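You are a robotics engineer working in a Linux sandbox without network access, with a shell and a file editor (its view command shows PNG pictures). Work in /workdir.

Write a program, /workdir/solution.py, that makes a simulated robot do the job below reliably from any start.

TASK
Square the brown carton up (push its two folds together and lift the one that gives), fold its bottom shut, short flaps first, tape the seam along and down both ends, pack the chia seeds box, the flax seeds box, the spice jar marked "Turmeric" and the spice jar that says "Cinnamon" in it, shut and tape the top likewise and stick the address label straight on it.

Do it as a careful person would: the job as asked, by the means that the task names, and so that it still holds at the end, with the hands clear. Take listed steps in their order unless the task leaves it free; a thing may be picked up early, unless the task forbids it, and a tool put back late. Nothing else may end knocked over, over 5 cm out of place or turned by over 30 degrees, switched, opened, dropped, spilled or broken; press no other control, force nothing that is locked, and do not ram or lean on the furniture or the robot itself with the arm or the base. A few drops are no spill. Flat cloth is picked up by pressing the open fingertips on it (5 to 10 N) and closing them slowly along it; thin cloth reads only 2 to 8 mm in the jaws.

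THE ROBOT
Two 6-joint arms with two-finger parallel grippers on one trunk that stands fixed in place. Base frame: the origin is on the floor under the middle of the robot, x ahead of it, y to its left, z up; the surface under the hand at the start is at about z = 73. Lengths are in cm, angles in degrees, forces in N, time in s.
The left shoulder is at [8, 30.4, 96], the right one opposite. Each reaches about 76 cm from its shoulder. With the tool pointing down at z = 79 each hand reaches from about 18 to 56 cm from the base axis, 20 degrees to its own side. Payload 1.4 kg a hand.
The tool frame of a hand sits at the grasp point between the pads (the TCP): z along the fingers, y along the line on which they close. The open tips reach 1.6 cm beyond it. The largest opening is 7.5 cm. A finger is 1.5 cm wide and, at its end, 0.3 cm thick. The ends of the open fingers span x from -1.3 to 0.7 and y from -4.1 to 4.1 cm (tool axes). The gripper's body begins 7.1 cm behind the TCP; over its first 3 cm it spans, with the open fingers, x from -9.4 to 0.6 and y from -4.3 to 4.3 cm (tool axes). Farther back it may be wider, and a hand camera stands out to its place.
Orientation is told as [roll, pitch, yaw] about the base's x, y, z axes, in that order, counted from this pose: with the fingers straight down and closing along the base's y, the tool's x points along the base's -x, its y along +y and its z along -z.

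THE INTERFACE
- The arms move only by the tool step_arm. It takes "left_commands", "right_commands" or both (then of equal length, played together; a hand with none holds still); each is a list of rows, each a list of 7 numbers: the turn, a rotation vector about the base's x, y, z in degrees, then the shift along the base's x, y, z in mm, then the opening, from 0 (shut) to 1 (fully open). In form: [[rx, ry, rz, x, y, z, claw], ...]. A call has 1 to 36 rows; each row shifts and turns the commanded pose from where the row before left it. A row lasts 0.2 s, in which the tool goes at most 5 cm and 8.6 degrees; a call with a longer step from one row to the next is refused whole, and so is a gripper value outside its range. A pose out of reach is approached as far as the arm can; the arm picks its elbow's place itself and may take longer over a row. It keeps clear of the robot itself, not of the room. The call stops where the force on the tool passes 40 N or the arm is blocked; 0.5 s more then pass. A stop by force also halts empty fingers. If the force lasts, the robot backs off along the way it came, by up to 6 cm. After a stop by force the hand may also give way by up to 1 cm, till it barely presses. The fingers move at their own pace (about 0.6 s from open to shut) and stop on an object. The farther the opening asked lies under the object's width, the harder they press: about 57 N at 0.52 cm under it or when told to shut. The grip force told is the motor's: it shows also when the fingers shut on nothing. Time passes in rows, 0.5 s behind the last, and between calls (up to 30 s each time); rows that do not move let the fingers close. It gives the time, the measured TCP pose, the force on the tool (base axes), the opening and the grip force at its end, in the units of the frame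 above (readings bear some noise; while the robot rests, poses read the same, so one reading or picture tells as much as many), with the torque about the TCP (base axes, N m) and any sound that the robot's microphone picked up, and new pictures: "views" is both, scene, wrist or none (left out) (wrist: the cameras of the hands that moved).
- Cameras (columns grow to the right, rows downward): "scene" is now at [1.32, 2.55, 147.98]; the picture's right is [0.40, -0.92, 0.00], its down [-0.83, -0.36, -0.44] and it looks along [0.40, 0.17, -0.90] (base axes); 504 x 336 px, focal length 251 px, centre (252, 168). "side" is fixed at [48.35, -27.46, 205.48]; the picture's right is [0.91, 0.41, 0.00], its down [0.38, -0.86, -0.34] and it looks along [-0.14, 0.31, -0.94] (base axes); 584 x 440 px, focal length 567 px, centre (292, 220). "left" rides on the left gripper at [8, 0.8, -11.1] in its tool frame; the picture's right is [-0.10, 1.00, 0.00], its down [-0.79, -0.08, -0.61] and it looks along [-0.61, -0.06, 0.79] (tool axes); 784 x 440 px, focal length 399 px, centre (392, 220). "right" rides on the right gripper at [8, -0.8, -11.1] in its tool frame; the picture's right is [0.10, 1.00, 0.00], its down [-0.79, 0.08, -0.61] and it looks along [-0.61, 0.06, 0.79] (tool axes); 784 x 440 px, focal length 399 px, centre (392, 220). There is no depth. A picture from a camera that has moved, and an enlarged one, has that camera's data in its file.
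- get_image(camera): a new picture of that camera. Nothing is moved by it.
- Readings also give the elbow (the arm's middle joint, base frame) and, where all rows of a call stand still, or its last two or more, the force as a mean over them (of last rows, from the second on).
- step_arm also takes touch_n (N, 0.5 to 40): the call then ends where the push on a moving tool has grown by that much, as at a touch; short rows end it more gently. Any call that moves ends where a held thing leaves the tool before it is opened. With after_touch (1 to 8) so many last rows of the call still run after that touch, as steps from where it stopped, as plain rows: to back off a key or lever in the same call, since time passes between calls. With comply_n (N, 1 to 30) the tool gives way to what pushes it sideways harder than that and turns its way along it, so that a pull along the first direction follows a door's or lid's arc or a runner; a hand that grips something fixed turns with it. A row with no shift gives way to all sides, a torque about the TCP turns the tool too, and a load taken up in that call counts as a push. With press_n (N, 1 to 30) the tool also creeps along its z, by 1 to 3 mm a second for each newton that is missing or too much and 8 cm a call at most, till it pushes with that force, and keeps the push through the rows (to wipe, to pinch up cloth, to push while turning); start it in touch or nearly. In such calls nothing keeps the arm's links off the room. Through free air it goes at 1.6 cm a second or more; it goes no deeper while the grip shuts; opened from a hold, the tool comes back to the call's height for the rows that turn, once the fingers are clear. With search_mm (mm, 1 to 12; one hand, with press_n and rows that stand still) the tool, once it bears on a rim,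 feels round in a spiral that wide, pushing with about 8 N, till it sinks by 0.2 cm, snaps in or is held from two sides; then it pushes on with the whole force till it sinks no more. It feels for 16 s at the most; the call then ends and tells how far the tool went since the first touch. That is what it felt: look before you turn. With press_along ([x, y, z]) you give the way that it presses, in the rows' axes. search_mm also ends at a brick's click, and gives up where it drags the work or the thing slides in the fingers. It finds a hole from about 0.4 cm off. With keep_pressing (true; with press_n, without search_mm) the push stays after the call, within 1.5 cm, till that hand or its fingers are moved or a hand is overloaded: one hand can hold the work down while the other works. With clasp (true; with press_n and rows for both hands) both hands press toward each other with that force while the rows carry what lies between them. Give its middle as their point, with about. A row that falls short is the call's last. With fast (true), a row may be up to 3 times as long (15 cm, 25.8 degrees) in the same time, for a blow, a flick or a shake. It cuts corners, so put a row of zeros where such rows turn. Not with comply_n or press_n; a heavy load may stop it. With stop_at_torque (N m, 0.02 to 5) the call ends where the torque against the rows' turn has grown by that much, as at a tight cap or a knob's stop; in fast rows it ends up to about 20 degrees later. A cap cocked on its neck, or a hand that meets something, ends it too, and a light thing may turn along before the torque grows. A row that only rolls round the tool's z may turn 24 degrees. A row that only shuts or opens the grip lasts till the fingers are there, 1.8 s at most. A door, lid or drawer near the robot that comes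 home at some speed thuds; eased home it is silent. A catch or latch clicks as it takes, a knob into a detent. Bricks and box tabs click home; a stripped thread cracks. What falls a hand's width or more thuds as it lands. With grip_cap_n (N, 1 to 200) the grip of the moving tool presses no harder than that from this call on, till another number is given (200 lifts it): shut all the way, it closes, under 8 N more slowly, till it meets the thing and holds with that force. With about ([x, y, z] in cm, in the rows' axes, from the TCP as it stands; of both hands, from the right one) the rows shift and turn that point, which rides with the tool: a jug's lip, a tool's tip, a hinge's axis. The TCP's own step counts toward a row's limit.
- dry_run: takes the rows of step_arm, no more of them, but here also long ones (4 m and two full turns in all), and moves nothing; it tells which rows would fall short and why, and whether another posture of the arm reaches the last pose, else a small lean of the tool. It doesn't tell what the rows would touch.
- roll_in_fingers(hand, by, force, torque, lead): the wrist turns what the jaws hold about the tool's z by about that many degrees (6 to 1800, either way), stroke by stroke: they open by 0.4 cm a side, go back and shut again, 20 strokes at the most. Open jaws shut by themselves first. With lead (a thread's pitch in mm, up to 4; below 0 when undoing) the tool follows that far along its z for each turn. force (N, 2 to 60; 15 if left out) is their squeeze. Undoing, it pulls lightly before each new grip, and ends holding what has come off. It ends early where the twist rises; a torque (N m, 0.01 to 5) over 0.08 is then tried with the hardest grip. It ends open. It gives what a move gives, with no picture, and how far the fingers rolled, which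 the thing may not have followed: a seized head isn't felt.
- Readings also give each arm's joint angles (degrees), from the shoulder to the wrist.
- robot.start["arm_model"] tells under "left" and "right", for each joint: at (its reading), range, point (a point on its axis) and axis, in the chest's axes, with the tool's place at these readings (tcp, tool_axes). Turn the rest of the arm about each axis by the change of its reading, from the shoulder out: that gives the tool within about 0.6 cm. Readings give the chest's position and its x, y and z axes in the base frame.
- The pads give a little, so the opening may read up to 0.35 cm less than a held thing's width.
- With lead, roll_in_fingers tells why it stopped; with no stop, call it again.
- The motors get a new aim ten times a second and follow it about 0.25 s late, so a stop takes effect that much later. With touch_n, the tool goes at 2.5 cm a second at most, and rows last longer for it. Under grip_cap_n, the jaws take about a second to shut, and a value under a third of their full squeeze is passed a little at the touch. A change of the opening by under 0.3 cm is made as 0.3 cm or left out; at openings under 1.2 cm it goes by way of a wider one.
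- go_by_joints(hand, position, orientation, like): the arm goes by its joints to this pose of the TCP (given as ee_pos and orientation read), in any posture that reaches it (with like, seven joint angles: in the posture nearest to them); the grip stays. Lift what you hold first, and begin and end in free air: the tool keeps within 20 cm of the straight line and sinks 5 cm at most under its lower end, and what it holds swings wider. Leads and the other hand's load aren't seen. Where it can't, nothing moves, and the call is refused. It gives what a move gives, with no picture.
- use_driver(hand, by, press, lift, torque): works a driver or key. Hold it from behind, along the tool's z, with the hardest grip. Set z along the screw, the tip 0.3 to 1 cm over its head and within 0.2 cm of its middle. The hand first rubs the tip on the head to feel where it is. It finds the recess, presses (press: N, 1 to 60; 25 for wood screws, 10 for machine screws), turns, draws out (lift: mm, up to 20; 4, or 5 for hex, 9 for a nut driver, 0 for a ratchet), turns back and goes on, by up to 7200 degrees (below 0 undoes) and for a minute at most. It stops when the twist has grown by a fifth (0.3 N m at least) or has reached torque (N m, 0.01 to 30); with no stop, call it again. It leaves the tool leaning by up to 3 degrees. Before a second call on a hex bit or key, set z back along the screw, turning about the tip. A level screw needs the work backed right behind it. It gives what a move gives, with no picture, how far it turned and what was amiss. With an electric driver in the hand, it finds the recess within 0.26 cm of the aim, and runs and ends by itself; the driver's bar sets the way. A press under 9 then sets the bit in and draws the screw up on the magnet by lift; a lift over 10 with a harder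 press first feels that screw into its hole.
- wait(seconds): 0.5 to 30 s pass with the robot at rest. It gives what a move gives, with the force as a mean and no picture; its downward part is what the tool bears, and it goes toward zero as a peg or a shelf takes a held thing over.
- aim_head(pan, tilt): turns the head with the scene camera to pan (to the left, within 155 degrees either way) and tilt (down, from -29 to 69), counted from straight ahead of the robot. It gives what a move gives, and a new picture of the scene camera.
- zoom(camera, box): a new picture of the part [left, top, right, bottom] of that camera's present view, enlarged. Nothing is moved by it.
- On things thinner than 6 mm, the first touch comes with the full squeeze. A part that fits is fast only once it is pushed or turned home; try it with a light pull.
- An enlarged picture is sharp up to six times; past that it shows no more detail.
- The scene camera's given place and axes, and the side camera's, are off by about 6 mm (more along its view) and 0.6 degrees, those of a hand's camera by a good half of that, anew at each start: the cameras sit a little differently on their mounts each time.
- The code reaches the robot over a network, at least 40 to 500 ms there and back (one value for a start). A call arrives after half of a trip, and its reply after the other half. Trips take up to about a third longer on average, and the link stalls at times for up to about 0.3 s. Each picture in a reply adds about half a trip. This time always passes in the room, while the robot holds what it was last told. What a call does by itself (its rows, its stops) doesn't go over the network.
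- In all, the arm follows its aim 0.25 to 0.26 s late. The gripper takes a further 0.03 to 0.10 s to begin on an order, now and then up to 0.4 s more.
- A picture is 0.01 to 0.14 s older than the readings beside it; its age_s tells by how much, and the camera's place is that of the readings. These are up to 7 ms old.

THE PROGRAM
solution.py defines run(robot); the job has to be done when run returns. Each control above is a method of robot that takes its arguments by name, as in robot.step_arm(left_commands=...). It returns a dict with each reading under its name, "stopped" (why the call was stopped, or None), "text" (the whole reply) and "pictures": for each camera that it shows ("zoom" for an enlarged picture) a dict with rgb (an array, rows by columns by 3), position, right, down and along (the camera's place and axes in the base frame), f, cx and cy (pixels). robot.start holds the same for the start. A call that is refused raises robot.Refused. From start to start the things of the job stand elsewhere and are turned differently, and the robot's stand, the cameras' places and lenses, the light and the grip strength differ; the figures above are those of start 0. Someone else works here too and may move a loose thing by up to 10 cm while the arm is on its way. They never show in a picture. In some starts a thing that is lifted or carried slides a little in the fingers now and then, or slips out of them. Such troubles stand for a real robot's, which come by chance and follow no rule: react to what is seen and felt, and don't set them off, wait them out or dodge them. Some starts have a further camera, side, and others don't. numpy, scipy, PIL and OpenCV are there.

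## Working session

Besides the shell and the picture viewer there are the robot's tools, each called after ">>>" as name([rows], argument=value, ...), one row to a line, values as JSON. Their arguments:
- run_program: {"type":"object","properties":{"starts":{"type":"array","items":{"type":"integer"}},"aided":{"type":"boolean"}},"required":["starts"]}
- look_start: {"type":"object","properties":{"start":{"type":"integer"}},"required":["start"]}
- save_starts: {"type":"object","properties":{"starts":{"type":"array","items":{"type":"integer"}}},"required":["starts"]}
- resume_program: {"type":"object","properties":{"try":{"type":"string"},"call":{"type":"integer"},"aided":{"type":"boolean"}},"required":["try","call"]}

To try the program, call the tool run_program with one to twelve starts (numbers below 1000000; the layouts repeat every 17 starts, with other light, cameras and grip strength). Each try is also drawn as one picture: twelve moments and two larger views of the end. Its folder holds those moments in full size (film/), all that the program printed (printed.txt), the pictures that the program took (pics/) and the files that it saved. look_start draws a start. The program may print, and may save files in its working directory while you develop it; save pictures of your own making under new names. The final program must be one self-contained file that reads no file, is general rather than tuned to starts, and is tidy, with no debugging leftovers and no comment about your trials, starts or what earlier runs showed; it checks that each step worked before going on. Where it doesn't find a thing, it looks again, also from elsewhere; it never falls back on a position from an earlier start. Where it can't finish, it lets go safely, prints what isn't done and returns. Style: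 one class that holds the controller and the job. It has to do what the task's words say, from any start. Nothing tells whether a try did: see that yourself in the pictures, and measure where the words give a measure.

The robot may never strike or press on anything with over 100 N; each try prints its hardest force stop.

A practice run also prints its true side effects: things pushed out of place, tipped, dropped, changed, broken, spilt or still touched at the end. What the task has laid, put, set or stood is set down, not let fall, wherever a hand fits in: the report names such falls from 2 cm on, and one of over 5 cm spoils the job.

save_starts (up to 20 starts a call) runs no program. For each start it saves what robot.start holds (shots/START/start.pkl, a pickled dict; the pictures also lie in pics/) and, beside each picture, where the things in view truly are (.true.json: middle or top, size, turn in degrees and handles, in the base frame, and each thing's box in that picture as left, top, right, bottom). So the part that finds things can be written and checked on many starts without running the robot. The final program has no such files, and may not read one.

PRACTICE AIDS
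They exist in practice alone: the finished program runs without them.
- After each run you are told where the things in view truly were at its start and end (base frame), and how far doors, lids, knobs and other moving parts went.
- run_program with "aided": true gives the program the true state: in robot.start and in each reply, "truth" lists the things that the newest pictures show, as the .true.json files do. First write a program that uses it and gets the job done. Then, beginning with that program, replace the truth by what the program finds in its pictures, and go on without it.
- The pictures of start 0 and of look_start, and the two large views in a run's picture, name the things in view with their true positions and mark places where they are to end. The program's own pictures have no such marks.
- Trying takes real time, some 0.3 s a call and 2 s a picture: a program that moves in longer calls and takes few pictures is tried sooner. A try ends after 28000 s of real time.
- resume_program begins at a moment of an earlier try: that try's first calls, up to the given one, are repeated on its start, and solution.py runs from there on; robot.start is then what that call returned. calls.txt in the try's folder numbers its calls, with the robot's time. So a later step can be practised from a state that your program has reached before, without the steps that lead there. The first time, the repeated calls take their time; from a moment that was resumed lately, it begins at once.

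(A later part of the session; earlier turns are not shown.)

View /workdir/view/a.png

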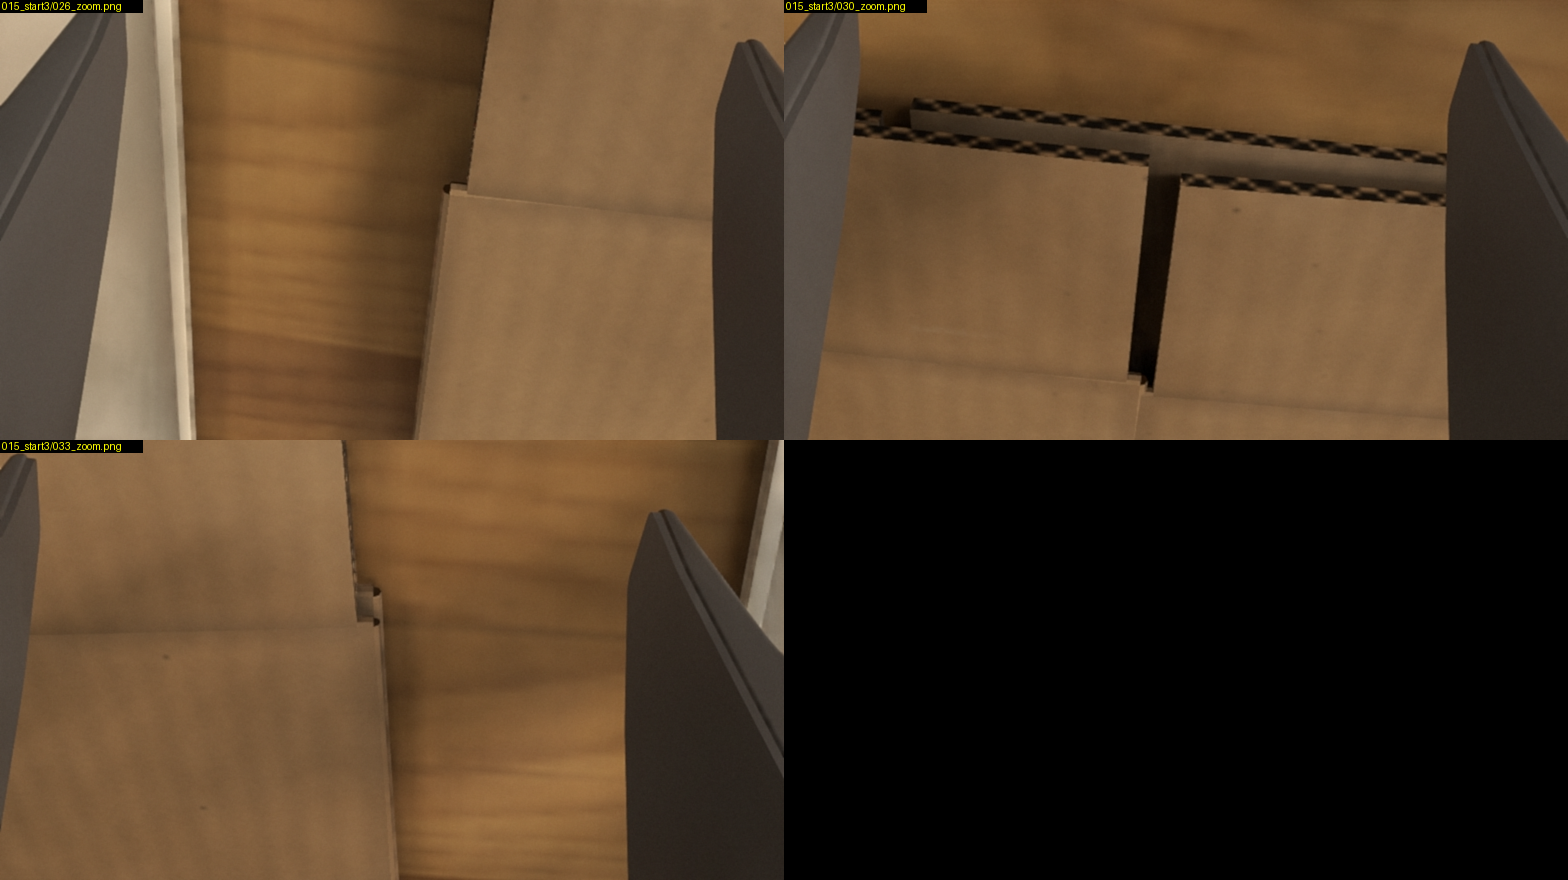

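```bash
cd /workdir && cat tools/tab.py | head -30; python3 tools/tab.py; ls view; cat tools/ortho.py
```

```text
import json,glob,pickle
for s in range(17):
    T={}
    for f in glob.glob(f'shots/{s}/pics/*.true.json'):
        for t in json.load(open(f))['things']:
            k=(t['name'],tuple(t.get('centre',t.get('top'))))
            T[k]=t
    d=pickle.load(open(f'shots/{s}/start.pkl','rb'))
    print('---',s, d['left_ee_pos'], d['right_ee_pos'], d['chest position'], d['head pan, tilt'])
    for k,t in sorted(T.items()):
        if 'flap' in k[0] or 'wall' in k[0] or k[0]=='lid' or 'inside' in k[0]: continue
        print('   ',k[0],k[1],t.get('size'),t.get('yaw'),t.get('foot_top_z'), t.get('handles',''))
--- 0 [28.66, 36.22, 102.4] [27.15, 2.67, 95.66] [-0.01, 0.01, 95.99] [23.3, 64.0]
    address label (38.4, 27.8, 81.0) [5.8, 9.0, 0.0] -138.0 [80.9, 81.1] 
    brown carton (33.4, -1.2, 73.2) [18.0, 9.6, 0.4] -84.0 [73.0, 73.3] 
    chia seeds box (35.5, 38.8, 77.2) [5.6, 3.6, 7.4] -134.0 [73.5, 80.9] 
    flax seeds box (27.5, 31.7, 77.2) [5.6, 3.6, 7.4] -143.0 [73.5, 80.9] 
    spice jar (21.9, 38.1, 77.0) [4.3, 4.3, 7.0] -146.0 [73.5, 80.5] 
    spice jar (29.7, 45.1, 77.0) [4.3, 4.3, 7.0] -128.0 [73.5, 80.5] 
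--- 1 [27.82, 57.38, 95.93] [26.96, -4.53, 95.74] [0.0, -0.0, 95.99] [12.8, 59.3]
    address label (37.0, 21.3, 81.0) [5.8, 9.0, 0.0] 93.0 [80.9, 81.1] 
    brown carton (40.9, -8.2, 73.2) [18.0, 9.6, 0.4] -102.0 [73.0, 73.3] 
    chia seeds box (47.4, 16.7, 77.2) [5.6, 3.6, 7.4] 97.0 [73.5, 80.9] 
    flax seeds box (46.8, 27.3, 77.2) [5.6, 3.6, 7.4] 88.0 [73.5, 80.9] 
    label feeder (33.2, 21.1, 77.2) [12.0, 11.8, 7.5] 93.0 [73.5, 81.0] 
    spice jar (55.3, 27.8, 77.0) [4.3, 4.3, 7.0] 85.0 [73.5, 80.5] 
    spice jar (55.9, 17.3, 77.0) [4.3, 4.3, 7.0] 103.0 [73.5, 80.5] 
--- 2 [31.85, 23.36, 101.23] [25.96, -8.59, 101.59] [-0.0, -0.0, 96.0] [-5.9, 54.4]
    address label (34.5, 28.4, 81.0) [5.8, 9.0, 0.0] 17.0 [80.9, 81.1] 
    brown carton (40.4, -10.0, 73.2) [18.0, 9.6, 0.4] -94.0 [73.0, 73.3] 
    chia seeds box (32.5, 17.2, 77.2) [5.6, 3.6, 7.4] 21.0 [73.5, 80.9] 
    flax seeds box (42.7, 20.3, 77.2) [5.6, 3.6, 7.4] 12.0 [73.5, 80.9] 
    label feeder (33.4, 32.0, 77.2) [12.0, 11.8, 7.5] 17.0 [73.5, 81.0] 
    parcel parts tray (36.3, 22.5, 73.4) [24.0, 35.0, 0.9] 17.0 [73.0, 73.9] 
    spice jar (35.2, 9.1, 77.0) [4.3, 4.3, 7.0] 27.0 [73.5, 80.5] 
    spice jar (45.2, 12.2, 77.0) [4.3, 4.3, 7.0] 9.0 [73.5, 80.5] 
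--- 3 [35.42, 17.72, 95.87] [30.21, -13.88, 95.84] [0.01, 0.01, 96.0] [1.7, 58.6]
    address label (53.9, 13.5, 81.0) [5.8, 9.0, 0.0] -80.0 [80.9, 81.1] 
    brown carton (47.2, -14.4, 73.2) [18.0, 9.6, 0.4] -86.0 [73.0, 73.3] 
    chia seeds box (43.1, 16.8, 77.2) [5.6, 3.6, 7.4] -76.0 [73.5, 80.9] 
    flax seeds box (45.0, 6.3, 77.2) [5.6, 3.6, 7.4] -85.0 [73.5, 80.9] 
    label feeder (57.7, 14.1, 77.2) [12.0, 11.8, 7.5] -80.0 [73.5, 81.0] 
    parcel parts tray (47.9, 12.4, 73.4) [24.0, 35.0, 0.9] -80.0 [73.0, 73.9] 
    spice jar (34.7, 15.1, 77.0) [4.3, 4.3, 7.0] -70.0 [73.5, 80.5] 
    spice jar (36.6, 4.7, 77.0) [4.3, 4.3, 7.0] -88.0 [73.5, 80.5] 
--- 4 [23.31, 49.56, 101.61] [26.49, -6.46, 98.02] [-0.0, -0.01, 96.0] [-8.1, 62.0]
    address label (61.7, 19.2, 81.0) [5.8, 9.0, 0.0] -97.0 [80.9, 81.1] 
    brown carton (51.7, -6.3, 73.2) [18.0, 9.6, 0.4] -82.0 [73.0, 73.3] 
    chia seeds box (52.4, 25.7, 77.2) [5.6, 3.6, 7.4] -93.0 [73.5, 80.9] 
    flax seeds box (51.0, 15.1, 77.2) [5.6, 3.6, 7.4] -102.0 [73.5, 80.9] 
    spice jar (42.6, 16.2, 77.0) [4.3, 4.3, 7.0] -105.0 [73.5, 80.5] 
    spice jar (44.0, 26.6, 77.0) [4.3, 4.3, 7.0] -87.0 [73.5, 80.5] 
--- 5 [30.9, 12.53, 95.84] [31.83, -10.56, 95.77] [0.0, -0.02, 96.0] [-9.6, 65.5]
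    address label (46.9, 10.1, 81.0) [5.8, 9.0, 0.0] -91.0 [80.9, 81.1] 
    brown carton (34.4, -13.4, 73.2) [18.0, 9.6, 0.4] -92.0 [73.0, 73.3] 
    chia seeds box (36.9, 15.4, 77.2) [5.6, 3.6, 7.4] -87.0 [73.5, 80.9] 
    flax seeds box (36.7, 4.7, 77.2) [5.6, 3.6, 7.4] -96.0 [73.5, 80.9] 
    parcel parts tray (40.8, 10.2, 73.4) [24.0, 35.0, 0.9] -91.0 [73.0, 73.9] 
    spice jar (28.2, 4.9, 77.0) [4.3, 4.3, 7.0] -99.0 [73.5, 80.5] 
    spice jar (28.4, 15.4, 77.0) [4.3, 4.3, 7.0] -81.0 [73.5, 80.5] 
--- 6 [26.08, 46.6, 100.06] [30.18, -14.15, 95.86] [0.01, 0.0, 95.99] [-3.6, 60.5]
    address label (44.8, 14.1, 81.0) [5.8, 9.0, 0.0] -158.0 [80.9, 81.1] 
    brown carton (44.8, -28.2, 73.2) [18.0, 9.6, 0.4] 29.0 [73.0, 73.3] 
    chia seeds box (45.8, 25.5, 77.2) [5.6, 3.6, 7.4] -154.0 [73.5, 80.9] 
    flax seeds box (35.9, 21.4, 77.2) [5.6, 3.6, 7.4] -163.0 [73.5, 80.9] 
    label feeder (46.3, 10.6, 77.2) [12.0, 11.8, 7.5] -158.0 [73.5, 81.0] 
    spice jar (32.7, 29.3, 77.0) [4.3, 4.3, 7.0] -166.0 [73.5, 80.5] 
    spice jar (42.4, 33.2, 77.0) [4.3, 4.3, 7.0] -148.0 [73.5, 80.5] 
--- 7 [26.69, 45.66, 95.83] [30.77, -12.75, 101.06] [-0.01, 0.0, 96.0] [-1.5, 68.8]
    address label (44.1, 13.3, 81.0) [5.8, 9.0, 0.0] -90.0 [80.9, 81.1] 
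    brown carton (34.3, -18.7, 73.2) [18.0, 9.6, 0.4] -83.0 [73.0, 73.3] 
    chia seeds box (34.0, 18.4, 77.2) [5.6, 3.6, 7.4] -86.0 [73.5, 80.9] 
    flax seeds box (34.1, 7.7, 77.2) [5.6, 3.6, 7.4] -95.0 [73.5, 80.9] 
    spice jar (25.5, 18.2, 77.0) [4.3, 4.3, 7.0] -80.0 [73.5, 80.5] 
    spice jar (25.6, 7.7, 77.0) [4.3, 4.3, 7.0] -98.0 [73.5, 80.5] 
--- 8 [28.97, 41.44, 98.07] [32.81, -21.93, 95.9] [0.02, -0.0, 96.01] [-20.7, 59.9]
    address label (46.2, 4.9, 81.0) [5.8, 9.0, 0.0] -85.0 [80.9, 81.1] 
    brown carton (35.7, -22.0, 73.2) [18.0, 9.6, 0.4] -91.0 [73.0, 73.3] 
    chia seeds box (35.7, 9.2, 77.2) [5.6, 3.6, 7.4] -81.0 [73.5, 80.9] 
    flax seeds box (36.6, -1.5, 77.2) [5.6, 3.6, 7.4] -90.0 [73.5, 80.9] 
    spice jar (27.2, 8.2, 77.0) [4.3, 4.3, 7.0] -75.0 [73.5, 80.5] 
    spice jar (28.2, -2.2, 77.0) [4.3, 4.3, 7.0] -93.0 [73.5, 80.5] 
--- 9 [31.34, 11.32, 95.93] [27.64, -18.52, 100.99] [0.02, -0.0, 95.99] [-1.2, 61.6]
    address label (39.2, 22.0, 81.0) [5.8, 9.0, 0.0] 0.0 [80.9, 81.1] 
    brown carton (42.8, -20.7, 73.2) [18.0, 9.6, 0.4] -42.0 [73.0, 73.3] 
    chia seeds box (34.0, 11.9, 77.2) [5.6, 3.6, 7.4] 4.0 [73.5, 80.9] 
    flax seeds box (44.7, 11.9, 77.2) [5.6, 3.6, 7.4] -5.0 [73.5, 80.9] 
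    label feeder (39.2, 25.8, 77.2) [12.0, 11.8, 7.5] 0.0 [73.5, 81.0] 
    parcel parts tray (39.2, 15.9, 73.4) [24.0, 35.0, 0.9] 0.0 [73.0, 73.9] 
    spice jar (34.3, 3.4, 77.0) [4.3, 4.3, 7.0] 10.0 [73.5, 80.5] 
    spice jar (44.8, 3.4, 77.0) [4.3, 4.3, 7.0] -8.0 [73.5, 80.5] 
--- 10 [27.73, 44.28, 95.68] [35.45, -23.07, 95.84] [-0.02, -0.01, 96.01] [1.6, 61.1]
    address label (51.4, 9.2, 81.0) [5.8, 9.0, 0.0] -89.0 [80.9, 81.1] 
    brown carton (40.4, -20.5, 73.2) [18.0, 9.6, 0.4] -105.0 [73.0, 73.3] 
    chia seeds box (41.2, 14.2, 77.2) [5.6, 3.6, 7.4] -85.0 [73.5, 80.9] 
    flax seeds box (41.4, 3.5, 77.2) [5.6, 3.6, 7.4] -94.0 [73.5, 80.9] 
    spice jar (32.7, 13.8, 77.0) [4.3, 4.3, 7.0] -79.0 [73.5, 80.5] 
    spice jar (32.9, 3.3, 77.0) [4.3, 4.3, 7.0] -97.0 [73.5, 80.5] 
--- 11 [36.69, 30.59, 95.77] [27.23, -0.26, 95.74] [-0.0, 0.0, 96.0] [13.4, 60.7]
    address label (48.4, 20.3, 81.0) [5.8, 9.0, 0.0] -141.0 [80.9, 81.1] 
    brown carton (41.4, -8.6, 73.2) [18.0, 9.6, 0.4] -72.0 [73.0, 73.3] 
    chia seeds box (46.1, 31.5, 77.2) [5.6, 3.6, 7.4] -137.0 [73.5, 80.9] 
    flax seeds box (37.8, 24.7, 77.2) [5.6, 3.6, 7.4] -146.0 [73.5, 80.9] 
    label feeder (50.8, 17.4, 77.2) [12.0, 11.8, 7.5] -141.0 [73.5, 81.0] 
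    parcel parts tray (44.6, 25.1, 73.4) [24.0, 35.0, 0.9] -141.0 [73.0, 73.9] 
    spice jar (32.4, 31.3, 77.0) [4.3, 4.3, 7.0] -149.0 [73.5, 80.5] 
    spice jar (40.6, 37.9, 77.0) [4.3, 4.3, 7.0] -131.0 [73.5, 80.5] 
--- 12 [23.03, 50.14, 101.56] [26.89, -4.85, 95.85] [0.02, 0.0, 96.0] [10.7, 60.1]
    address label (49.3, 35.0, 81.0) [5.8, 9.0, 0.0] -24.0 [80.9, 81.1] 
    brown carton (40.8, -10.3, 73.2) [18.0, 9.6, 0.4] 5.0 [73.0, 73.3] 
    chia seeds box (40.4, 27.8, 77.2) [5.6, 3.6, 7.4] -20.0 [73.5, 80.9] 
    flax seeds box (50.2, 23.5, 77.2) [5.6, 3.6, 7.4] -29.0 [73.5, 80.9] 
    spice jar (37.2, 20.0, 77.0) [4.3, 4.3, 7.0] -14.0 [73.5, 80.5] 
    spice jar (46.8, 15.7, 77.0) [4.3, 4.3, 7.0] -32.0 [73.5, 80.5] 
--- 13 [23.06, 61.0, 95.89] [27.24, 1.13, 98.45] [-0.01, 0.01, 96.02] [18.9, 48.7]
    address label (51.3, 28.4, 81.0) [5.8, 9.0, 0.0] -176.0 [80.9, 81.1] 
    brown carton (51.3, -6.8, 73.2) [18.0, 9.6, 0.4] -70.0 [73.0, 73.3] 
    chia seeds box (55.8, 38.9, 77.2) [5.6, 3.6, 7.4] -172.0 [73.5, 80.9] 
    flax seeds box (45.1, 38.1, 77.2) [5.6, 3.6, 7.4] 179.0 [73.5, 80.9] 
    label feeder (51.6, 24.6, 77.2) [12.0, 11.8, 7.5] -176.0 [73.5, 81.0] 
    spice jar (44.5, 46.6, 77.0) [4.3, 4.3, 7.0] 176.0 [73.5, 80.5] 
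    spice jar (55.0, 47.4, 77.0) [4.3, 4.3, 7.0] -166.0 [73.5, 80.5] 
--- 14 [28.88, 42.06, 96.64] [28.41, -17.38, 98.92] [-0.0, -0.01, 96.0] [-3.0, 60.4]
    address label (51.4, 5.8, 81.0) [5.8, 9.0, 0.0] -97.0 [80.9, 81.1] 
    brown carton (39.9, -26.1, 73.2) [18.0, 9.6, 0.4] -88.0 [73.0, 73.4] 
    chia seeds box (42.0, 12.3, 77.2) [5.6, 3.6, 7.4] -93.0 [73.5, 80.9] 
    flax seeds box (40.7, 1.6, 77.2) [5.6, 3.6, 7.4] -102.0 [73.5, 80.9] 
    spice jar (32.2, 2.7, 77.0) [4.3, 4.3, 7.0] -105.0 [73.5, 80.5] 
    spice jar (33.5, 13.1, 77.0) [4.3, 4.3, 7.0] -87.0 [73.5, 80.5] 
--- 15 [26.57, 46.01, 95.68] [31.08, -10.92, 95.81] [-0.0, -0.01, 96.0] [-5.2, 55.6]
    address label (47.9, 20.1, 81.0) [5.8, 9.0, 0.0] 42.0 [80.9, 81.1] 
    brown carton (51.7, -17.8, 73.2) [18.0, 9.6, 0.4] -101.0 [73.0, 73.3] 
    chia seeds box (50.8, 9.1, 77.2) [5.6, 3.6, 7.4] 46.0 [73.5, 80.9] 
    flax seeds box (58.8, 16.2, 77.2) [5.6, 3.6, 7.4] 37.0 [73.5, 80.9] 
    label feeder (45.4, 23.0, 77.2) [12.0, 11.8, 7.5] 42.0 [73.5, 81.0] 
    spice jar (56.6, 2.9, 77.0) [4.3, 4.3, 7.0] 52.0 [73.5, 80.5] 
    spice jar (64.4, 9.9, 77.0) [4.3, 4.3, 7.0] 34.0 [73.5, 80.5] 
--- 16 [23.33, 49.06, 101.23] [25.87, -8.46, 99.49] [-0.0, -0.01, 96.02] [20.9, 54.3]
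    address label (46.9, 31.4, 81.0) [5.8, 9.0, 0.0] -23.0 [80.9, 81.1] 
    brown carton (45.8, -10.5, 73.2) [18.0, 9.6, 0.4] -88.0 [73.0, 73.3] 
    chia seeds box (38.1, 24.2, 77.2) [5.6, 3.6, 7.4] -19.0 [73.5, 80.9] 
    flax seeds box (47.9, 20.0, 77.2) [5.6, 3.6, 7.4] -28.0 [73.5, 80.9] 
    label feeder (48.4, 34.9, 77.2) [12.0, 11.8, 7.5] -23.0 [73.5, 81.0] 
    spice jar (34.9, 16.4, 77.0) [4.3, 4.3, 7.0] -13.0 [73.5, 80.5] 
    spice jar (44.5, 12.2, 77.0) [4.3, 4.3, 7.0] -31.0 [73.5, 80.5] 
a.png
b.png
import sys; sys.path.insert(0,'/workdir')
from lib import *
import pickle, cv2
from PIL import Image
def loadpic(f):
    d=json.load(open(f.replace('.png','.json')))
    d={k:(np.array(v) if isinstance(v,list) else v) for k,v in d.items()}
    d['rgb']=np.array(Image.open(f).convert('RGB')); return d
def ortho(p,x0,x1,y0,y1,z,res):
    xs=np.arange(x1,x0,-1/res); ys=np.arange(y1,y0,-1/res)
    G=np.stack(list(np.meshgrid(xs,ys,indexing='ij'))+[np.full((len(xs),len(ys)),z)],-1)
    uv=px(p,G).astype(np.float32)-.5
    return cv2.remap(p['rgb'],uv[...,0],uv[...,1],cv2.INTER_LINEAR)
if __name__=='__main__':
    out=[]
    for s in range(17):
        d=pickle.load(open(f'shots/{s}/start.pkl','rb'))['pictures']
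        a=ortho(d['side'],10,85,-75,60,73.3,3.3); b=ortho(d['scene'],10,85,-75,60,73.3,3.3)
        m=a.sum(2)==0; a[m]=b[m]
        for x in range(20,85,20): cv2.line(a,(0,int((85-x)*3.3)),(a.shape[1],int((85-x)*3.3)),(0,255,255),1)
        for y in range(-60,60,30): cv2.line(a,(int((60-y)*3.3),0),(int((60-y)*3.3),a.shape[0]),(0,255,255),1)
        cv2.putText(a,str(s),(2,20),0,.7,(255,0,255),2)
        out.append(a)
    out+= [0*a]*3
    Image.fromarray(np.vstack([np.hstack(out[i:i+4]) for i in range(0,20,4)])).save('view/a.png')
```

```bash
cd /workdir && python3 tools/ortho.py
```

```text
(no output)
```

View /workdir/view/a.png

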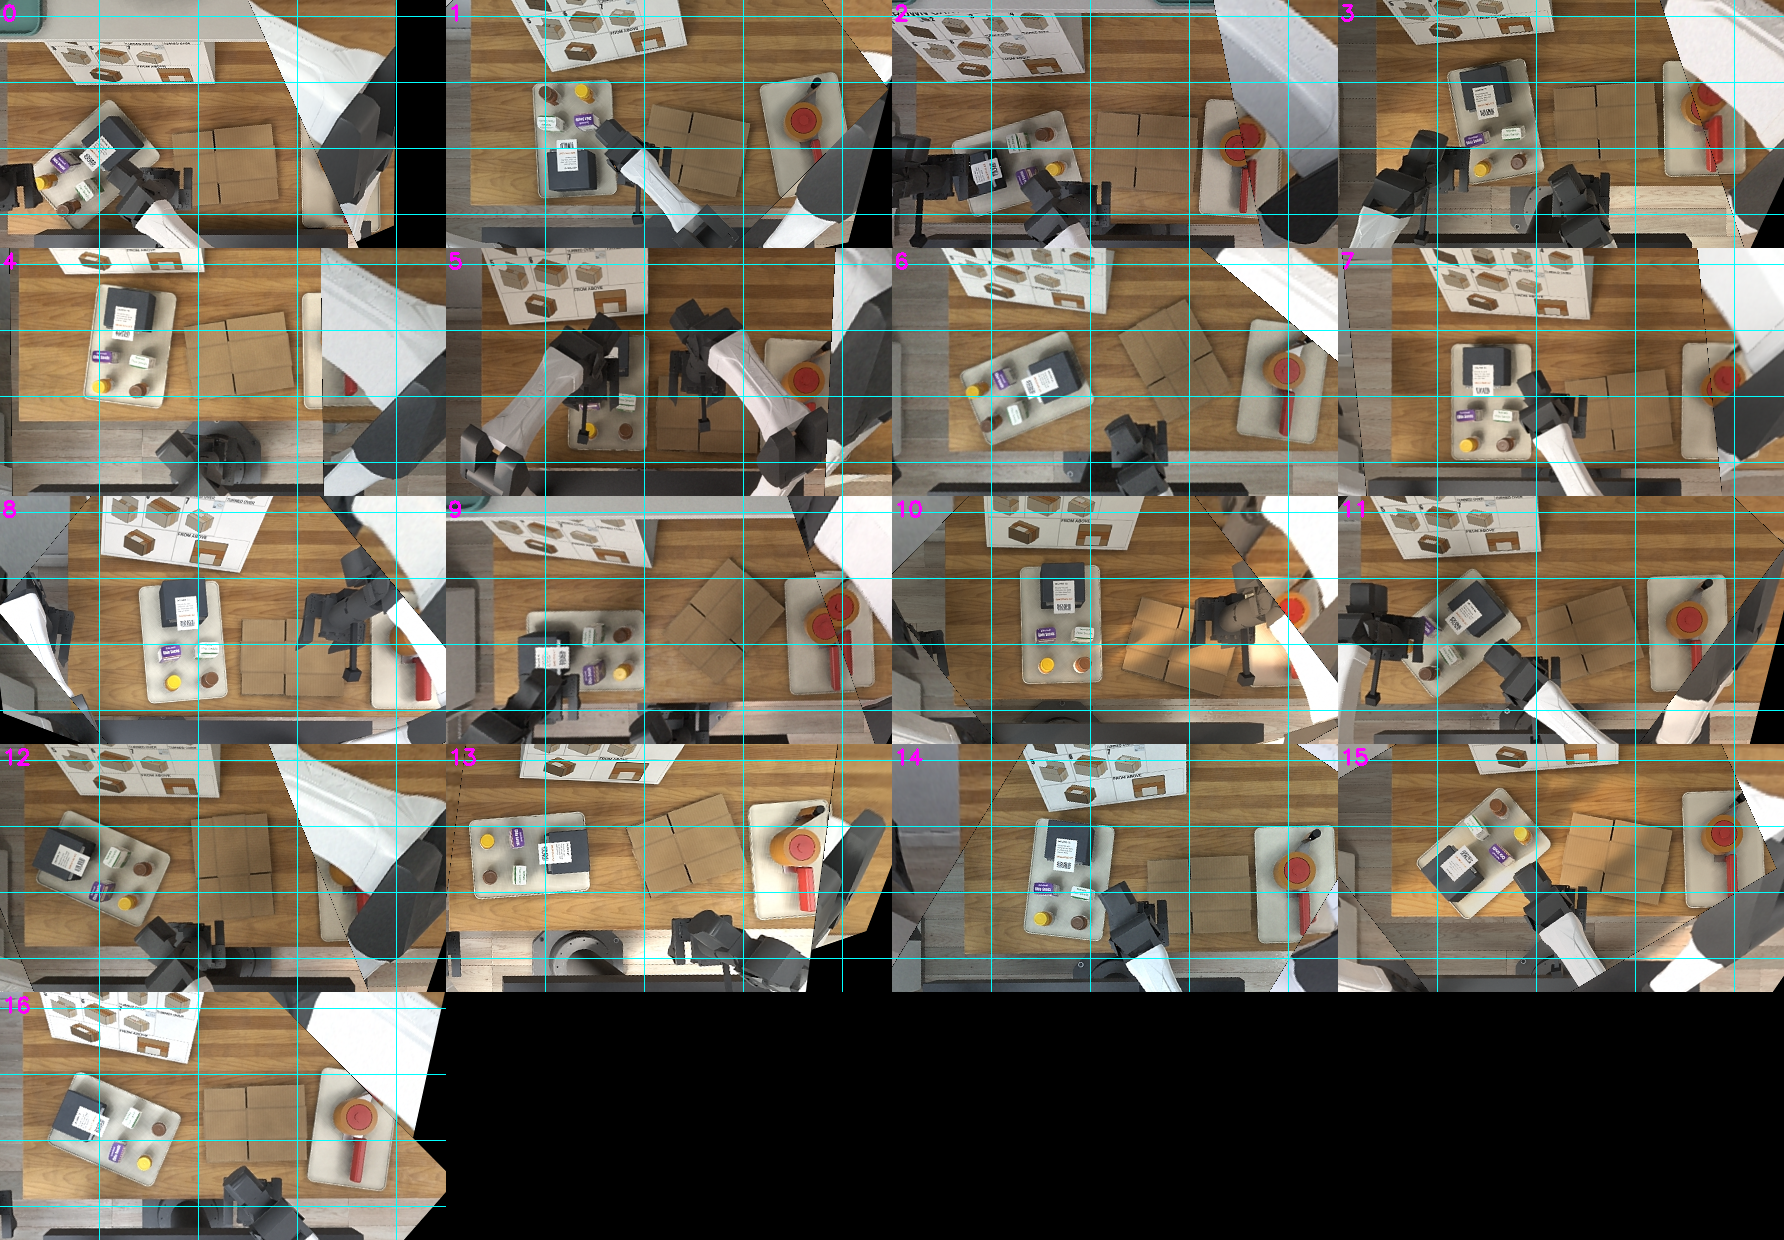

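```bash
cd /workdir && cat > exp/e8.py <<'EOF'
def run(robot):
    b=Bot(robot); b.tr=[]
    c=np.array([47.2,-14.4,73]); ya=math.radians(-86.3); e=np.array([math.cos(ya),math.sin(ya),0]); n=np.cross(Z,e)
    L=c-9*e; Rr=c+22*e; mid=c+6*e+[0,0,5]
    tip=lambda h: b.pose(h)[0]+1.6*b.pose(h)[1][:,2]
    R={'left':frame(unit(.3*e+.05*n-.95*Z),x=-e),'right':b.cmd['right'][1]}
    at=lambda h,T,F=(0,0,0):(T-1.6*R[h][:,2],R[h],np.array(F,float))
    def walls():
        b.call('get_image',camera='scene')
        print('   ',[(t['name'][13:],t.get('now',t['centre'])) for t in b.tr if t['name'].endswith(('wall','carton'))])
    b.by('left',4*Z)
    S=L+9*e-10.7*n
    b.path({'left':[at('left',S+4*Z)]})
    for k in range(8):
        b.path({'left':[at('left',S+1.8*Z),at('left',S+.5*Z),at('left',S+.2*Z,-2*Z)]},step=.5,hold=2)
        t=tip('left'); print('probe n %.2f h %.2f'%((t-c)@n,t[2]-73))
        if t[2]-73<.65: break
        b.path({'left':[at('left',S+1.8*Z)]},step=.7); S=S-.25*n
    b.path({'left':[at('left',S+.2*Z,-8*Z)]},hold=2); b.show('pin'); b.snap(mid)
    P0=Rr+.3*Z
    for th in (2,6,10,15,20,28,36):
        t=math.radians(th)
        b.path({'right':[at('right',P0-13*(1-math.cos(t))*e+13*(math.sin(t)-.035)*Z,-4*e)]},step=.5,hold=2); b.show(f'arc {th}')
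        walls()
    b.snap(mid)
    b.path({'right':[at('right',tip('right')+3*e+3*Z)]},step=1,hold=4); walls()
    b.path({'left':[at('left',S+.2*Z),at('left',S-2*n+2*Z)]},hold=4); walls(); b.call('wait',seconds=10); walls()
EOF
./mk exp/e8.py 010_start3 15
```

```text
(no output)
```

>>> resume_program(try="010_start3", call=15, aided=true)

```text
start 3: the program ran to its end; ended at 85 s after 35 calls; force stops 0; side effects: none; picture: runs/016_start3/film.png
truly, at the start (base frame, cm): brown carton middle [47.2, -14.4, 73.2], turned -86.0 degrees; chia seeds box middle [43.1, 16.8, 77.2], turned -76.0 degrees; brown carton inside top [43.0, -14.6, 79.8], turned -86.0 degrees; flax seeds box middle [45.0, 6.3, 77.2], turned -85.0 degrees; spice jar middle [34.7, 15.1, 77.0], turned -70.0 degrees; spice jar middle [36.6, 4.7, 77.0], turned -88.0 degrees; address label middle [53.9, 13.5, 81.0], turned -80.0 degrees; lid middle [34.7, 15.1, 79.9], turned -70.0 degrees; lid middle [36.6, 4.7, 79.9], turned -88.0 degrees; brown carton left bottom flap middle [39.3, -12.3, 73.8], turned to 0.0 degrees (shut 90.0, open 0.0); brown carton front bottom flap middle [39.1, -14.9, 73.2], turned to 0.0 degrees (shut 90.0, open 0.0); parcel parts tray middle [47.9, 12.4, 73.4], turned -80.0 degrees; brown carton left wall middle [47.1, -11.9, 73.8], turned to 2.0 degrees (shut 90.0, open 0.0); brown carton back bottom flap middle [39.9, -27.8, 74.0], turned to 0.0 degrees (shut 90.0, open 0.0); label feeder middle [57.7, 14.1, 77.2], turned -80.0 degrees; brown carton back wall middle [48.0, -27.3, 74.0], turned to 178.0 degrees (shut 90.0, open 0.0)
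truly, at the end (base frame, cm): brown carton middle [47.4, -13.3, 73.2], turned -85.0 degrees; chia seeds box middle [43.1, 16.8, 77.2], turned -76.0 degrees; brown carton inside top [43.2, -13.7, 79.9], turned -85.0 degrees; flax seeds box middle [45.0, 6.3, 77.2], turned -85.0 degrees; spice jar middle [34.7, 15.1, 77.0], turned -70.0 degrees; spice jar middle [36.6, 4.7, 77.0], turned -88.0 degrees; address label middle [53.9, 13.5, 81.0], turned -80.0 degrees; brown carton front bottom flap middle [39.3, -14.0, 73.2], turned to -0.0 degrees (shut 90.0, open 0.0); brown carton left bottom flap middle [39.4, -11.5, 73.8], turned to 0.5 degrees (shut 90.0, open 0.0); brown carton right wall middle [48.6, -28.8, 73.4], turned to 2.0 degrees (shut 90.0, open 0.0); brown carton back wall middle [48.4, -26.3, 74.0], turned to 178.0 degrees (shut 90.0, open 0.0); brown carton left wall middle [47.2, -10.8, 73.8], turned to 2.0 degrees (shut 90.0, open 0.0); brown carton back bottom flap middle [40.3, -26.9, 74.0], turned to 0.0 degrees (shut 90.0, open 0.0); brown carton right top flap middle [56.3, -28.2, 73.4], turned to 0.1 degrees (shut 90.0, open 0.0); brown carton back top flap middle [56.5, -25.6, 74.0], turned to 0.1 degrees (shut 90.0, open 0.0); red tape gun middle [48.7, -49.9, 76.4], turned 1.0 degrees
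truly, parts that move: brown carton left bottom flap turns from 90 (shut) to 0 (open) degrees: 0 at the start, 0 to 1 on the way, 0.5 at the end; brown carton front bottom flap turns from 90 (shut) to 0 (open) degrees: 0 at the start, -0.4 to 0 on the way, -0 at the end; brown carton left wall turns from 90 (shut) to 0 (open) degrees: 2 at the start, 2 to 6.1 on the way, 2 at the end; brown carton back bottom flap turns from 90 (shut) to 0 (open) degrees: 0 at the start, 0 to 0 on the way, 0 at the end; brown carton back wall turns from 90 (shut) to 0 (open) degrees: 178 at the start, 173.9 to 178 on the way, 178 at the end; brown carton right wall turns from 90 (shut) to 0 (open) degrees: 2 at the start, 2 to 6.1 on the way, 2 at the end; brown carton right bottom flap turns from 90 (shut) to 0 (open) degrees: -0 at the start, -0 to 0.2 on the way, 0.2 at the end; brown carton left top flap turns from 90 (shut) to 0 (open) degrees: 0 at the start, 0 to 0 on the way, 0 at the end
probe n -10.49 h 1.00
probe n -10.71 h 1.00
probe n -11.08 h 0.98
probe n -11.37 h 0.95
probe n -11.57 h 0.42
[27] pin |l p 35.5 -14.4 74.8 dp 0.1 0.3 0.0 dR 1 F 1.4 -1.7 9.2 w 0.0 |r p 48.6 -37.4 74.6 dp 0.1 -0.1 -0.0 dR 0 F 0.5 0.3 -0.4 w 0.0
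[30] arc 2 |l p 35.5 -14.3 74.8 dp 0.1 0.3 0.0 dR 1 F 0.6 -0.5 8.4 w 0.0 |r p 48.5 -36.3 74.7 dp 0.1 0.2 -0.2 dR 1 F 0.7 -3.9 -0.7 w 0.0
    [('', [47.3, -14.3, 73.2]), ('right wall', 2.3), ('back wall', 177.7), ('left wall', 2.3)]
[32] arc 6 |l p 35.5 -14.3 74.8 dp 0.1 0.4 0.0 dR 1 F 1.3 -0.5 9.3 w 0.0 |r p 48.5 -36.3 75.2 dp 0.1 0.2 -0.6 dR 1 F 1.5 -3.5 -1.7 w 0.0
    [('', [47.3, -14.3, 73.2]), ('right wall', 4.4), ('back wall', 175.6), ('left wall', 4.4)]
[34] arc 10 |l p 35.5 -14.3 74.8 dp 0.1 0.4 0.0 dR 1 F 0.5 -1.0 8.6 w 0.0 |r p 48.6 -36.1 75.9 dp 0.1 0.2 -0.8 dR 1 F 2.0 -2.9 -3.0 w 0.0
    [('', [47.3, -14.2, 73.5]), ('right wall', 6.1), ('back wall', 173.9), ('left wall', 6.1)]
[36] arc 15 |l p 35.5 -14.3 74.8 dp 0.1 0.4 0.1 dR 1 F 0.5 -1.8 5.9 w 0.0 |r p 48.8 -35.9 77.1 dp 0.4 0.2 -0.7 dR 1 F 2.1 -3.9 -1.7 w 0.0
    [('', [47.3, -13.9, 74.9]), ('right wall', 5.8), ('back wall', 174.2), ('left wall', 5.8)]
[38] arc 20 |l p 35.3 -14.1 74.5 dp -0.1 0.6 -0.3 dR 1 F -0.2 -0.1 9.6 w 0.0 |r p 47.9 -33.9 78.3 dp -0.5 1.9 -0.6 dR 4 F -0.6 0.0 -0.9 w 0.0
    [('', [47.4, -13.3, 73.2]), ('right wall', 2.0), ('back wall', 178.0), ('left wall', 2.0)]
[40] arc 28 |l p 35.3 -14.1 74.5 dp -0.1 0.6 -0.3 dR 1 F -0.5 0.3 7.3 w 0.0 |r p 47.8 -33.3 80.0 dp -0.6 1.8 -0.6 dR 4 F 0.5 -0.8 0.7 w 0.0
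    [('', [47.4, -13.3, 73.2]), ('right wall', 2.0), ('back wall', 178.0), ('left wall', 2.0)]
[42] arc 36 |l p 35.3 -14.1 74.5 dp -0.1 0.6 -0.3 dR 1 F 1.0 -1.7 7.6 w 0.0 |r p 47.8 -32.3 81.7 dp -0.5 1.7 -0.4 dR 4 F 0.3 0.1 -0.9 w 0.0
    [('', [47.4, -13.3, 73.2]), ('right wall', 2.0), ('back wall', 178.0), ('left wall', 2.0)]
    [('', [47.4, -13.3, 73.2]), ('left wall', 2.0), ('right wall', 2.0), ('back wall', 178.0)]
    [('', [47.4, -13.3, 73.2]), ('right wall', 2.0), ('back wall', 178.0), ('left wall', 2.0)]
    [('', [47.4, -13.3, 73.2]), ('right wall', 2.0), ('back wall', 178.0), ('left wall', 2.0)]
```

```bash
cd /workdir
python3 - <<'EOF'
import sys; sys.path.insert(0,'tools'); sys.path.insert(0,'.')
from ortho import *
p=loadpic('runs/015_start3/pics/025_right.png') if __import__('os').path.exists('runs/015_start3/pics/025_right.png') else None
import glob; print(sorted(glob.glob('runs/015_start3/pics/*.png')))
f=sorted(glob.glob('runs/015_start3/pics/*right.png'))[-2]; p=loadpic(f)
q=dict(p); q.update(position=CAMP['right'],right=unit([.10,1,0]),down=unit([-.79,.08,-.61]),along=CAMA['right'])
out=[]
for y in (3.75,-3.75):
    xs=np.arange(-8,3,1/50); zs=np.arange(-8,3,1/50)
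    G=np.stack([*np.meshgrid(xs,[y],zs,indexing='ij')],-1)[:,0].transpose(1,0,2)
    uv=px(q,G).astype(np.float32)-.5
    a=cv2.remap(p['rgb'],uv[...,0],uv[...,1],cv2.INTER_LINEAR)
    for k in range(-8,3): cv2.line(a,((k+8)*50,0),((k+8)*50,550),(0,255,255) if k else (255,0,0),1); cv2.line(a,(0,(k+8)*50),(550,(k+8)*50),(0,255,255) if k else (255,0,0),1)
    out.append(a)
im=np.hstack(out); full=np.zeros((440,1100,3),np.uint8); full[:,:784]=p['rgb']
Image.fromarray(np.vstack([im,full])).save('view/a.png')
EOF
```

```text
['runs/015_start3/pics/025_right.png', 'runs/015_start3/pics/026_zoom.png', 'runs/015_start3/pics/029_right.png', 'runs/015_start3/pics/030_zoom.png', 'runs/015_start3/pics/032_right.png', 'runs/015_start3/pics/033_zoom.png']
```

View /workdir/view/a.png

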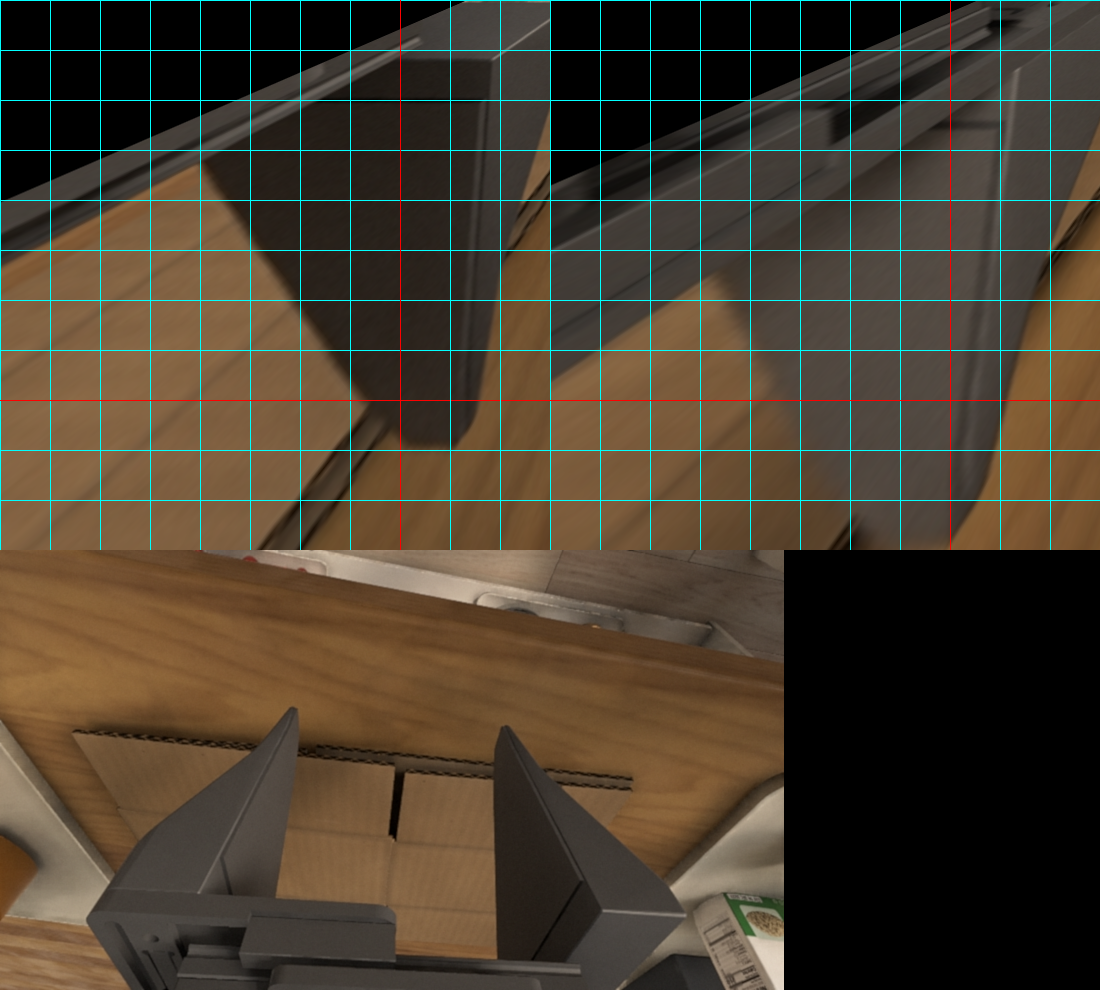

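```bash
cd /workdir
cat > exp/e8.py <<'EOF'
def run(robot):
    b=Bot(robot); b.tr=[]
    c=np.array([47.2,-14.4,73]); ya=math.radians(-86.3); e=np.array([math.cos(ya),math.sin(ya),0]); n=np.cross(Z,e)
    L=c-9*e; Rr=c+22*e; mid=c+6*e+[0,0,5]
    tip=lambda h: b.pose(h)[0]+1.6*b.pose(h)[1][:,2]
    R={'left':frame(unit(.25*e+.3*n-.92*Z),y=-n),'right':frame(-Z+.05*e,x=-e)}
    if R['left'][:,0]@e>0: R['left']=R['left']@np.diag([-1,-1,1])
    at=lambda h,T,F=(0,0,0):(T-1.6*R[h][:,2],R[h],np.array(F,float))
    def walls():
        b.call('get_image',camera='scene')
        print('   ',[(t['name'][13:],t.get('now',t['centre'])) for t in b.tr if t['name'].endswith(('left wall','carton'))])
    b.path({h:[(b.cmd[h][0]+6*Z,b.cmd[h][1])] for h in R})
    S=L+9*e-11.1*n
    b.path({'left':[at('left',S+4*Z)],'right':[at('right',Rr+1.3*e+6*Z)]},grip={'right':1})
    for k in range(8):
        b.path({'left':[at('left',S+1.8*Z),at('left',S+.6*Z),at('left',S+.3*Z,-2*Z)]},step=.5,hold=2)
        t=tip('left'); print('probe n %.2f h %.2f'%((t-c)@n,t[2]-73))
        if t[2]-73<.8: break
        b.path({'left':[at('left',S+1.8*Z)]},step=.7); S=S-.2*n
    b.path({'left':[at('left',S+.3*Z,-12*Z)],'right':[at('right',Rr+1.3*e+.0*Z)]},hold=2,step=1); b.show('pin'); b.snap(mid)
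    P0=Rr+.2*Z+.7*e
    for th in (2,6,10,15,20,28,36):
        t=math.radians(th)
        b.path({'right':[at('right',P0-13*(1-math.cos(t))*e+13*(math.sin(t)-.035)*Z,-6*e)]},step=.5,hold=2); b.show(f'arc {th}')
        walls()
    b.snap(mid)
    b.path({'right':[at('right',tip('right')+3*e)]},step=1,hold=4); walls()
    b.path({'left':[at('left',S+.2*Z),at('left',S-2*n+2*Z)]},hold=4); walls(); b.call('wait',seconds=10); walls()
EOF
./mk exp/e8.py 010_start3 15
```

```text
(no output)
```

>>> resume_program(try="010_start3", call=15, aided=true)

```text
start 3: the program ran to its end; ended at 82 s after 33 calls; force stops 0; side effects: none; picture: runs/017_start3/film.png
truly, at the start (base frame, cm): brown carton middle [47.2, -14.4, 73.2], turned -86.0 degrees; chia seeds box middle [43.1, 16.8, 77.2], turned -76.0 degrees; brown carton inside top [43.0, -14.6, 79.8], turned -86.0 degrees; flax seeds box middle [45.0, 6.3, 77.2], turned -85.0 degrees; spice jar middle [34.7, 15.1, 77.0], turned -70.0 degrees; spice jar middle [36.6, 4.7, 77.0], turned -88.0 degrees; address label middle [53.9, 13.5, 81.0], turned -80.0 degrees; lid middle [34.7, 15.1, 79.9], turned -70.0 degrees; lid middle [36.6, 4.7, 79.9], turned -88.0 degrees; brown carton left bottom flap middle [39.3, -12.3, 73.8], turned to 0.0 degrees (shut 90.0, open 0.0); brown carton front bottom flap middle [39.1, -14.9, 73.2], turned to 0.0 degrees (shut 90.0, open 0.0); parcel parts tray middle [47.9, 12.4, 73.4], turned -80.0 degrees; brown carton left wall middle [47.1, -11.9, 73.8], turned to 2.0 degrees (shut 90.0, open 0.0); brown carton back bottom flap middle [39.9, -27.8, 74.0], turned to 0.0 degrees (shut 90.0, open 0.0); label feeder middle [57.7, 14.1, 77.2], turned -80.0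 degrees; brown carton back wall middle [48.0, -27.3, 74.0], turned to 178.0 degrees (shut 90.0, open 0.0)
truly, at the end (base frame, cm): brown carton middle [47.2, -13.8, 73.2], turned -85.0 degrees; chia seeds box middle [43.1, 16.8, 77.2], turned -76.0 degrees; brown carton inside top [43.0, -14.2, 79.9], turned -85.0 degrees; flax seeds box middle [45.0, 6.3, 77.2], turned -85.0 degrees; spice jar middle [34.7, 15.1, 77.0], turned -70.0 degrees; address label middle [53.9, 13.5, 81.0], turned -80.0 degrees; brown carton front bottom flap middle [39.1, -14.5, 73.2], turned to -0.1 degrees (shut 90.0, open 0.0); brown carton left bottom flap middle [39.3, -11.9, 74.7], turned to 0.4 degrees (shut 90.0, open 0.0); brown carton back wall middle [48.3, -26.6, 75.9], turned to 169.6 degrees (shut 90.0, open 0.0); brown carton right bottom flap middle [40.9, -29.9, 74.4], turned to -0.0 degrees (shut 90.0, open 0.0); red tape gun middle [48.7, -49.9, 76.4], turned 1.0 degrees; brown carton left wall middle [47.0, -11.2, 74.7], turned to 10.4 degrees (shut 90.0, open 0.0); brown carton back bottom flap middle [40.2, -27.3, 75.9], turned to 0.0 degrees (shut 90.0, open 0.0); brown carton back top flap middle [56.4, -25.9, 75.9], turned to 0.0 degrees (shut 90.0, open 0.0); parcel fittings tray middle [48.9, -50.4, 73.4], turned -89.0 degrees; brown carton left top flap middle [54.7, -10.5, 74.7], turned to 0.0 degrees (shut 90.0, open 0.0)
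truly, parts that move: brown carton left bottom flap turns from 90 (shut) to 0 (open) degrees: 0 at the start, 0 to 0.5 on the way, 0.4 at the end; brown carton front bottom flap turns from 90 (shut) to 0 (open) degrees: 0 at the start, -0.2 to 0 on the way, -0.1 at the end; brown carton left wall turns from 90 (shut) to 0 (open) degrees: 2 at the start, 2 to 31.9 on the way, 10.4 at the end; brown carton back bottom flap turns from 90 (shut) to 0 (open) degrees: 0 at the start, 0 to 0 on the way, 0 at the end; brown carton back wall turns from 90 (shut) to 0 (open) degrees: 178 at the start, 148.1 to 178 on the way, 169.6 at the end; brown carton right wall turns from 90 (shut) to 0 (open) degrees: 2 at the start, 2 to 31.9 on the way, 10.4 at the end; brown carton right bottom flap turns from 90 (shut) to 0 (open) degrees: -0 at the start, -0 to -0 on the way, -0 at the end; brown carton left top flap turns from 90 (shut) to 0 (open) degrees: 0 at the start, 0 to 0 on the way, 0 at the end
probe n -10.98 h 1.04
probe n -11.07 h 1.02
probe n -11.22 h 0.99
probe n -11.67 h 0.36
[25] pin |l p 34.9 -14.6 74.6 dp -0.1 0.2 -0.2 dR 1 F 0.7 -1.1 12.1 w 0.0 |r p 48.9 -37.5 75.4 dp 0.2 0.1 0.8 dR 0 F -0.8 0.4 3.3 w 7.49
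[28] arc 2 |l p 34.9 -14.5 74.6 dp -0.2 0.3 -0.2 dR 1 F 0.7 -0.5 12.1 w 0.0 |r p 48.8 -36.5 75.3 dp 0.1 0.5 0.5 dR 2 F 1.4 -6.5 2.8 w 7.49
    [('', [47.2, -14.3, 73.2]), ('left wall', 2.0)]
[30] arc 6 |l p 34.9 -14.5 74.6 dp -0.2 0.3 -0.2 dR 1 F 0.7 -1.0 12.6 w 0.0 |r p 48.8 -36.4 75.4 dp 0.1 0.5 -0.3 dR 2 F 2.6 -6.4 -0.1 w 7.49
    [('', [47.2, -14.3, 73.2]), ('left wall', 2.4)]
[32] arc 10 |l p 34.9 -14.4 74.5 dp -0.2 0.4 -0.2 dR 1 F -0.7 -0.5 12.8 w 0.0 |r p 48.9 -36.2 76.3 dp 0.3 0.6 -0.3 dR 2 F 1.7 -4.9 -1.2 w 7.49
    [('', [47.2, -14.1, 73.2]), ('left wall', 6.0)]
[34] arc 15 |l p 34.9 -14.4 74.5 dp -0.2 0.4 -0.2 dR 1 F 0.1 -0.1 12.8 w 0.0 |r p 49.0 -35.9 77.3 dp 0.4 0.6 -0.4 dR 2 F 1.3 -4.7 -1.0 w 7.49
    [('', [47.2, -14.0, 73.2]), ('left wall', 10.5)]
[36] arc 20 |l p 34.9 -14.4 74.5 dp -0.2 0.4 -0.2 dR 1 F -0.4 -0.6 12.4 w 0.0 |r p 49.0 -35.6 78.3 dp 0.4 0.5 -0.4 dR 2 F 1.4 -4.0 -1.2 w 7.49
    [('', [47.2, -14.0, 73.2]), ('left wall', 14.7)]
[38] arc 28 |l p 34.9 -14.3 74.5 dp -0.1 0.5 -0.2 dR 1 F 0.0 -0.8 12.1 w 0.0 |r p 49.0 -34.9 80.2 dp 0.5 0.6 -0.2 dR 2 F 2.4 -4.4 -0.6 w 7.49
    [('', [47.2, -13.9, 73.2]), ('left wall', 23.5)]
[40] arc 36 |l p 34.9 -14.3 74.5 dp -0.2 0.5 -0.2 dR 1 F 0.5 -0.6 12.5 w 0.0 |r p 49.0 -33.9 81.9 dp 0.5 0.6 -0.1 dR 2 F 1.9 -5.5 0.1 w 7.49
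    [('', [47.2, -13.8, 73.2]), ('left wall', 31.9)]
    [('', [47.2, -13.8, 73.2]), ('left wall', 10.4)]
    [('', [47.2, -13.8, 73.2]), ('left wall', 10.4)]
    [('', [47.2, -13.8, 73.2]), ('left wall', 10.4)]
```

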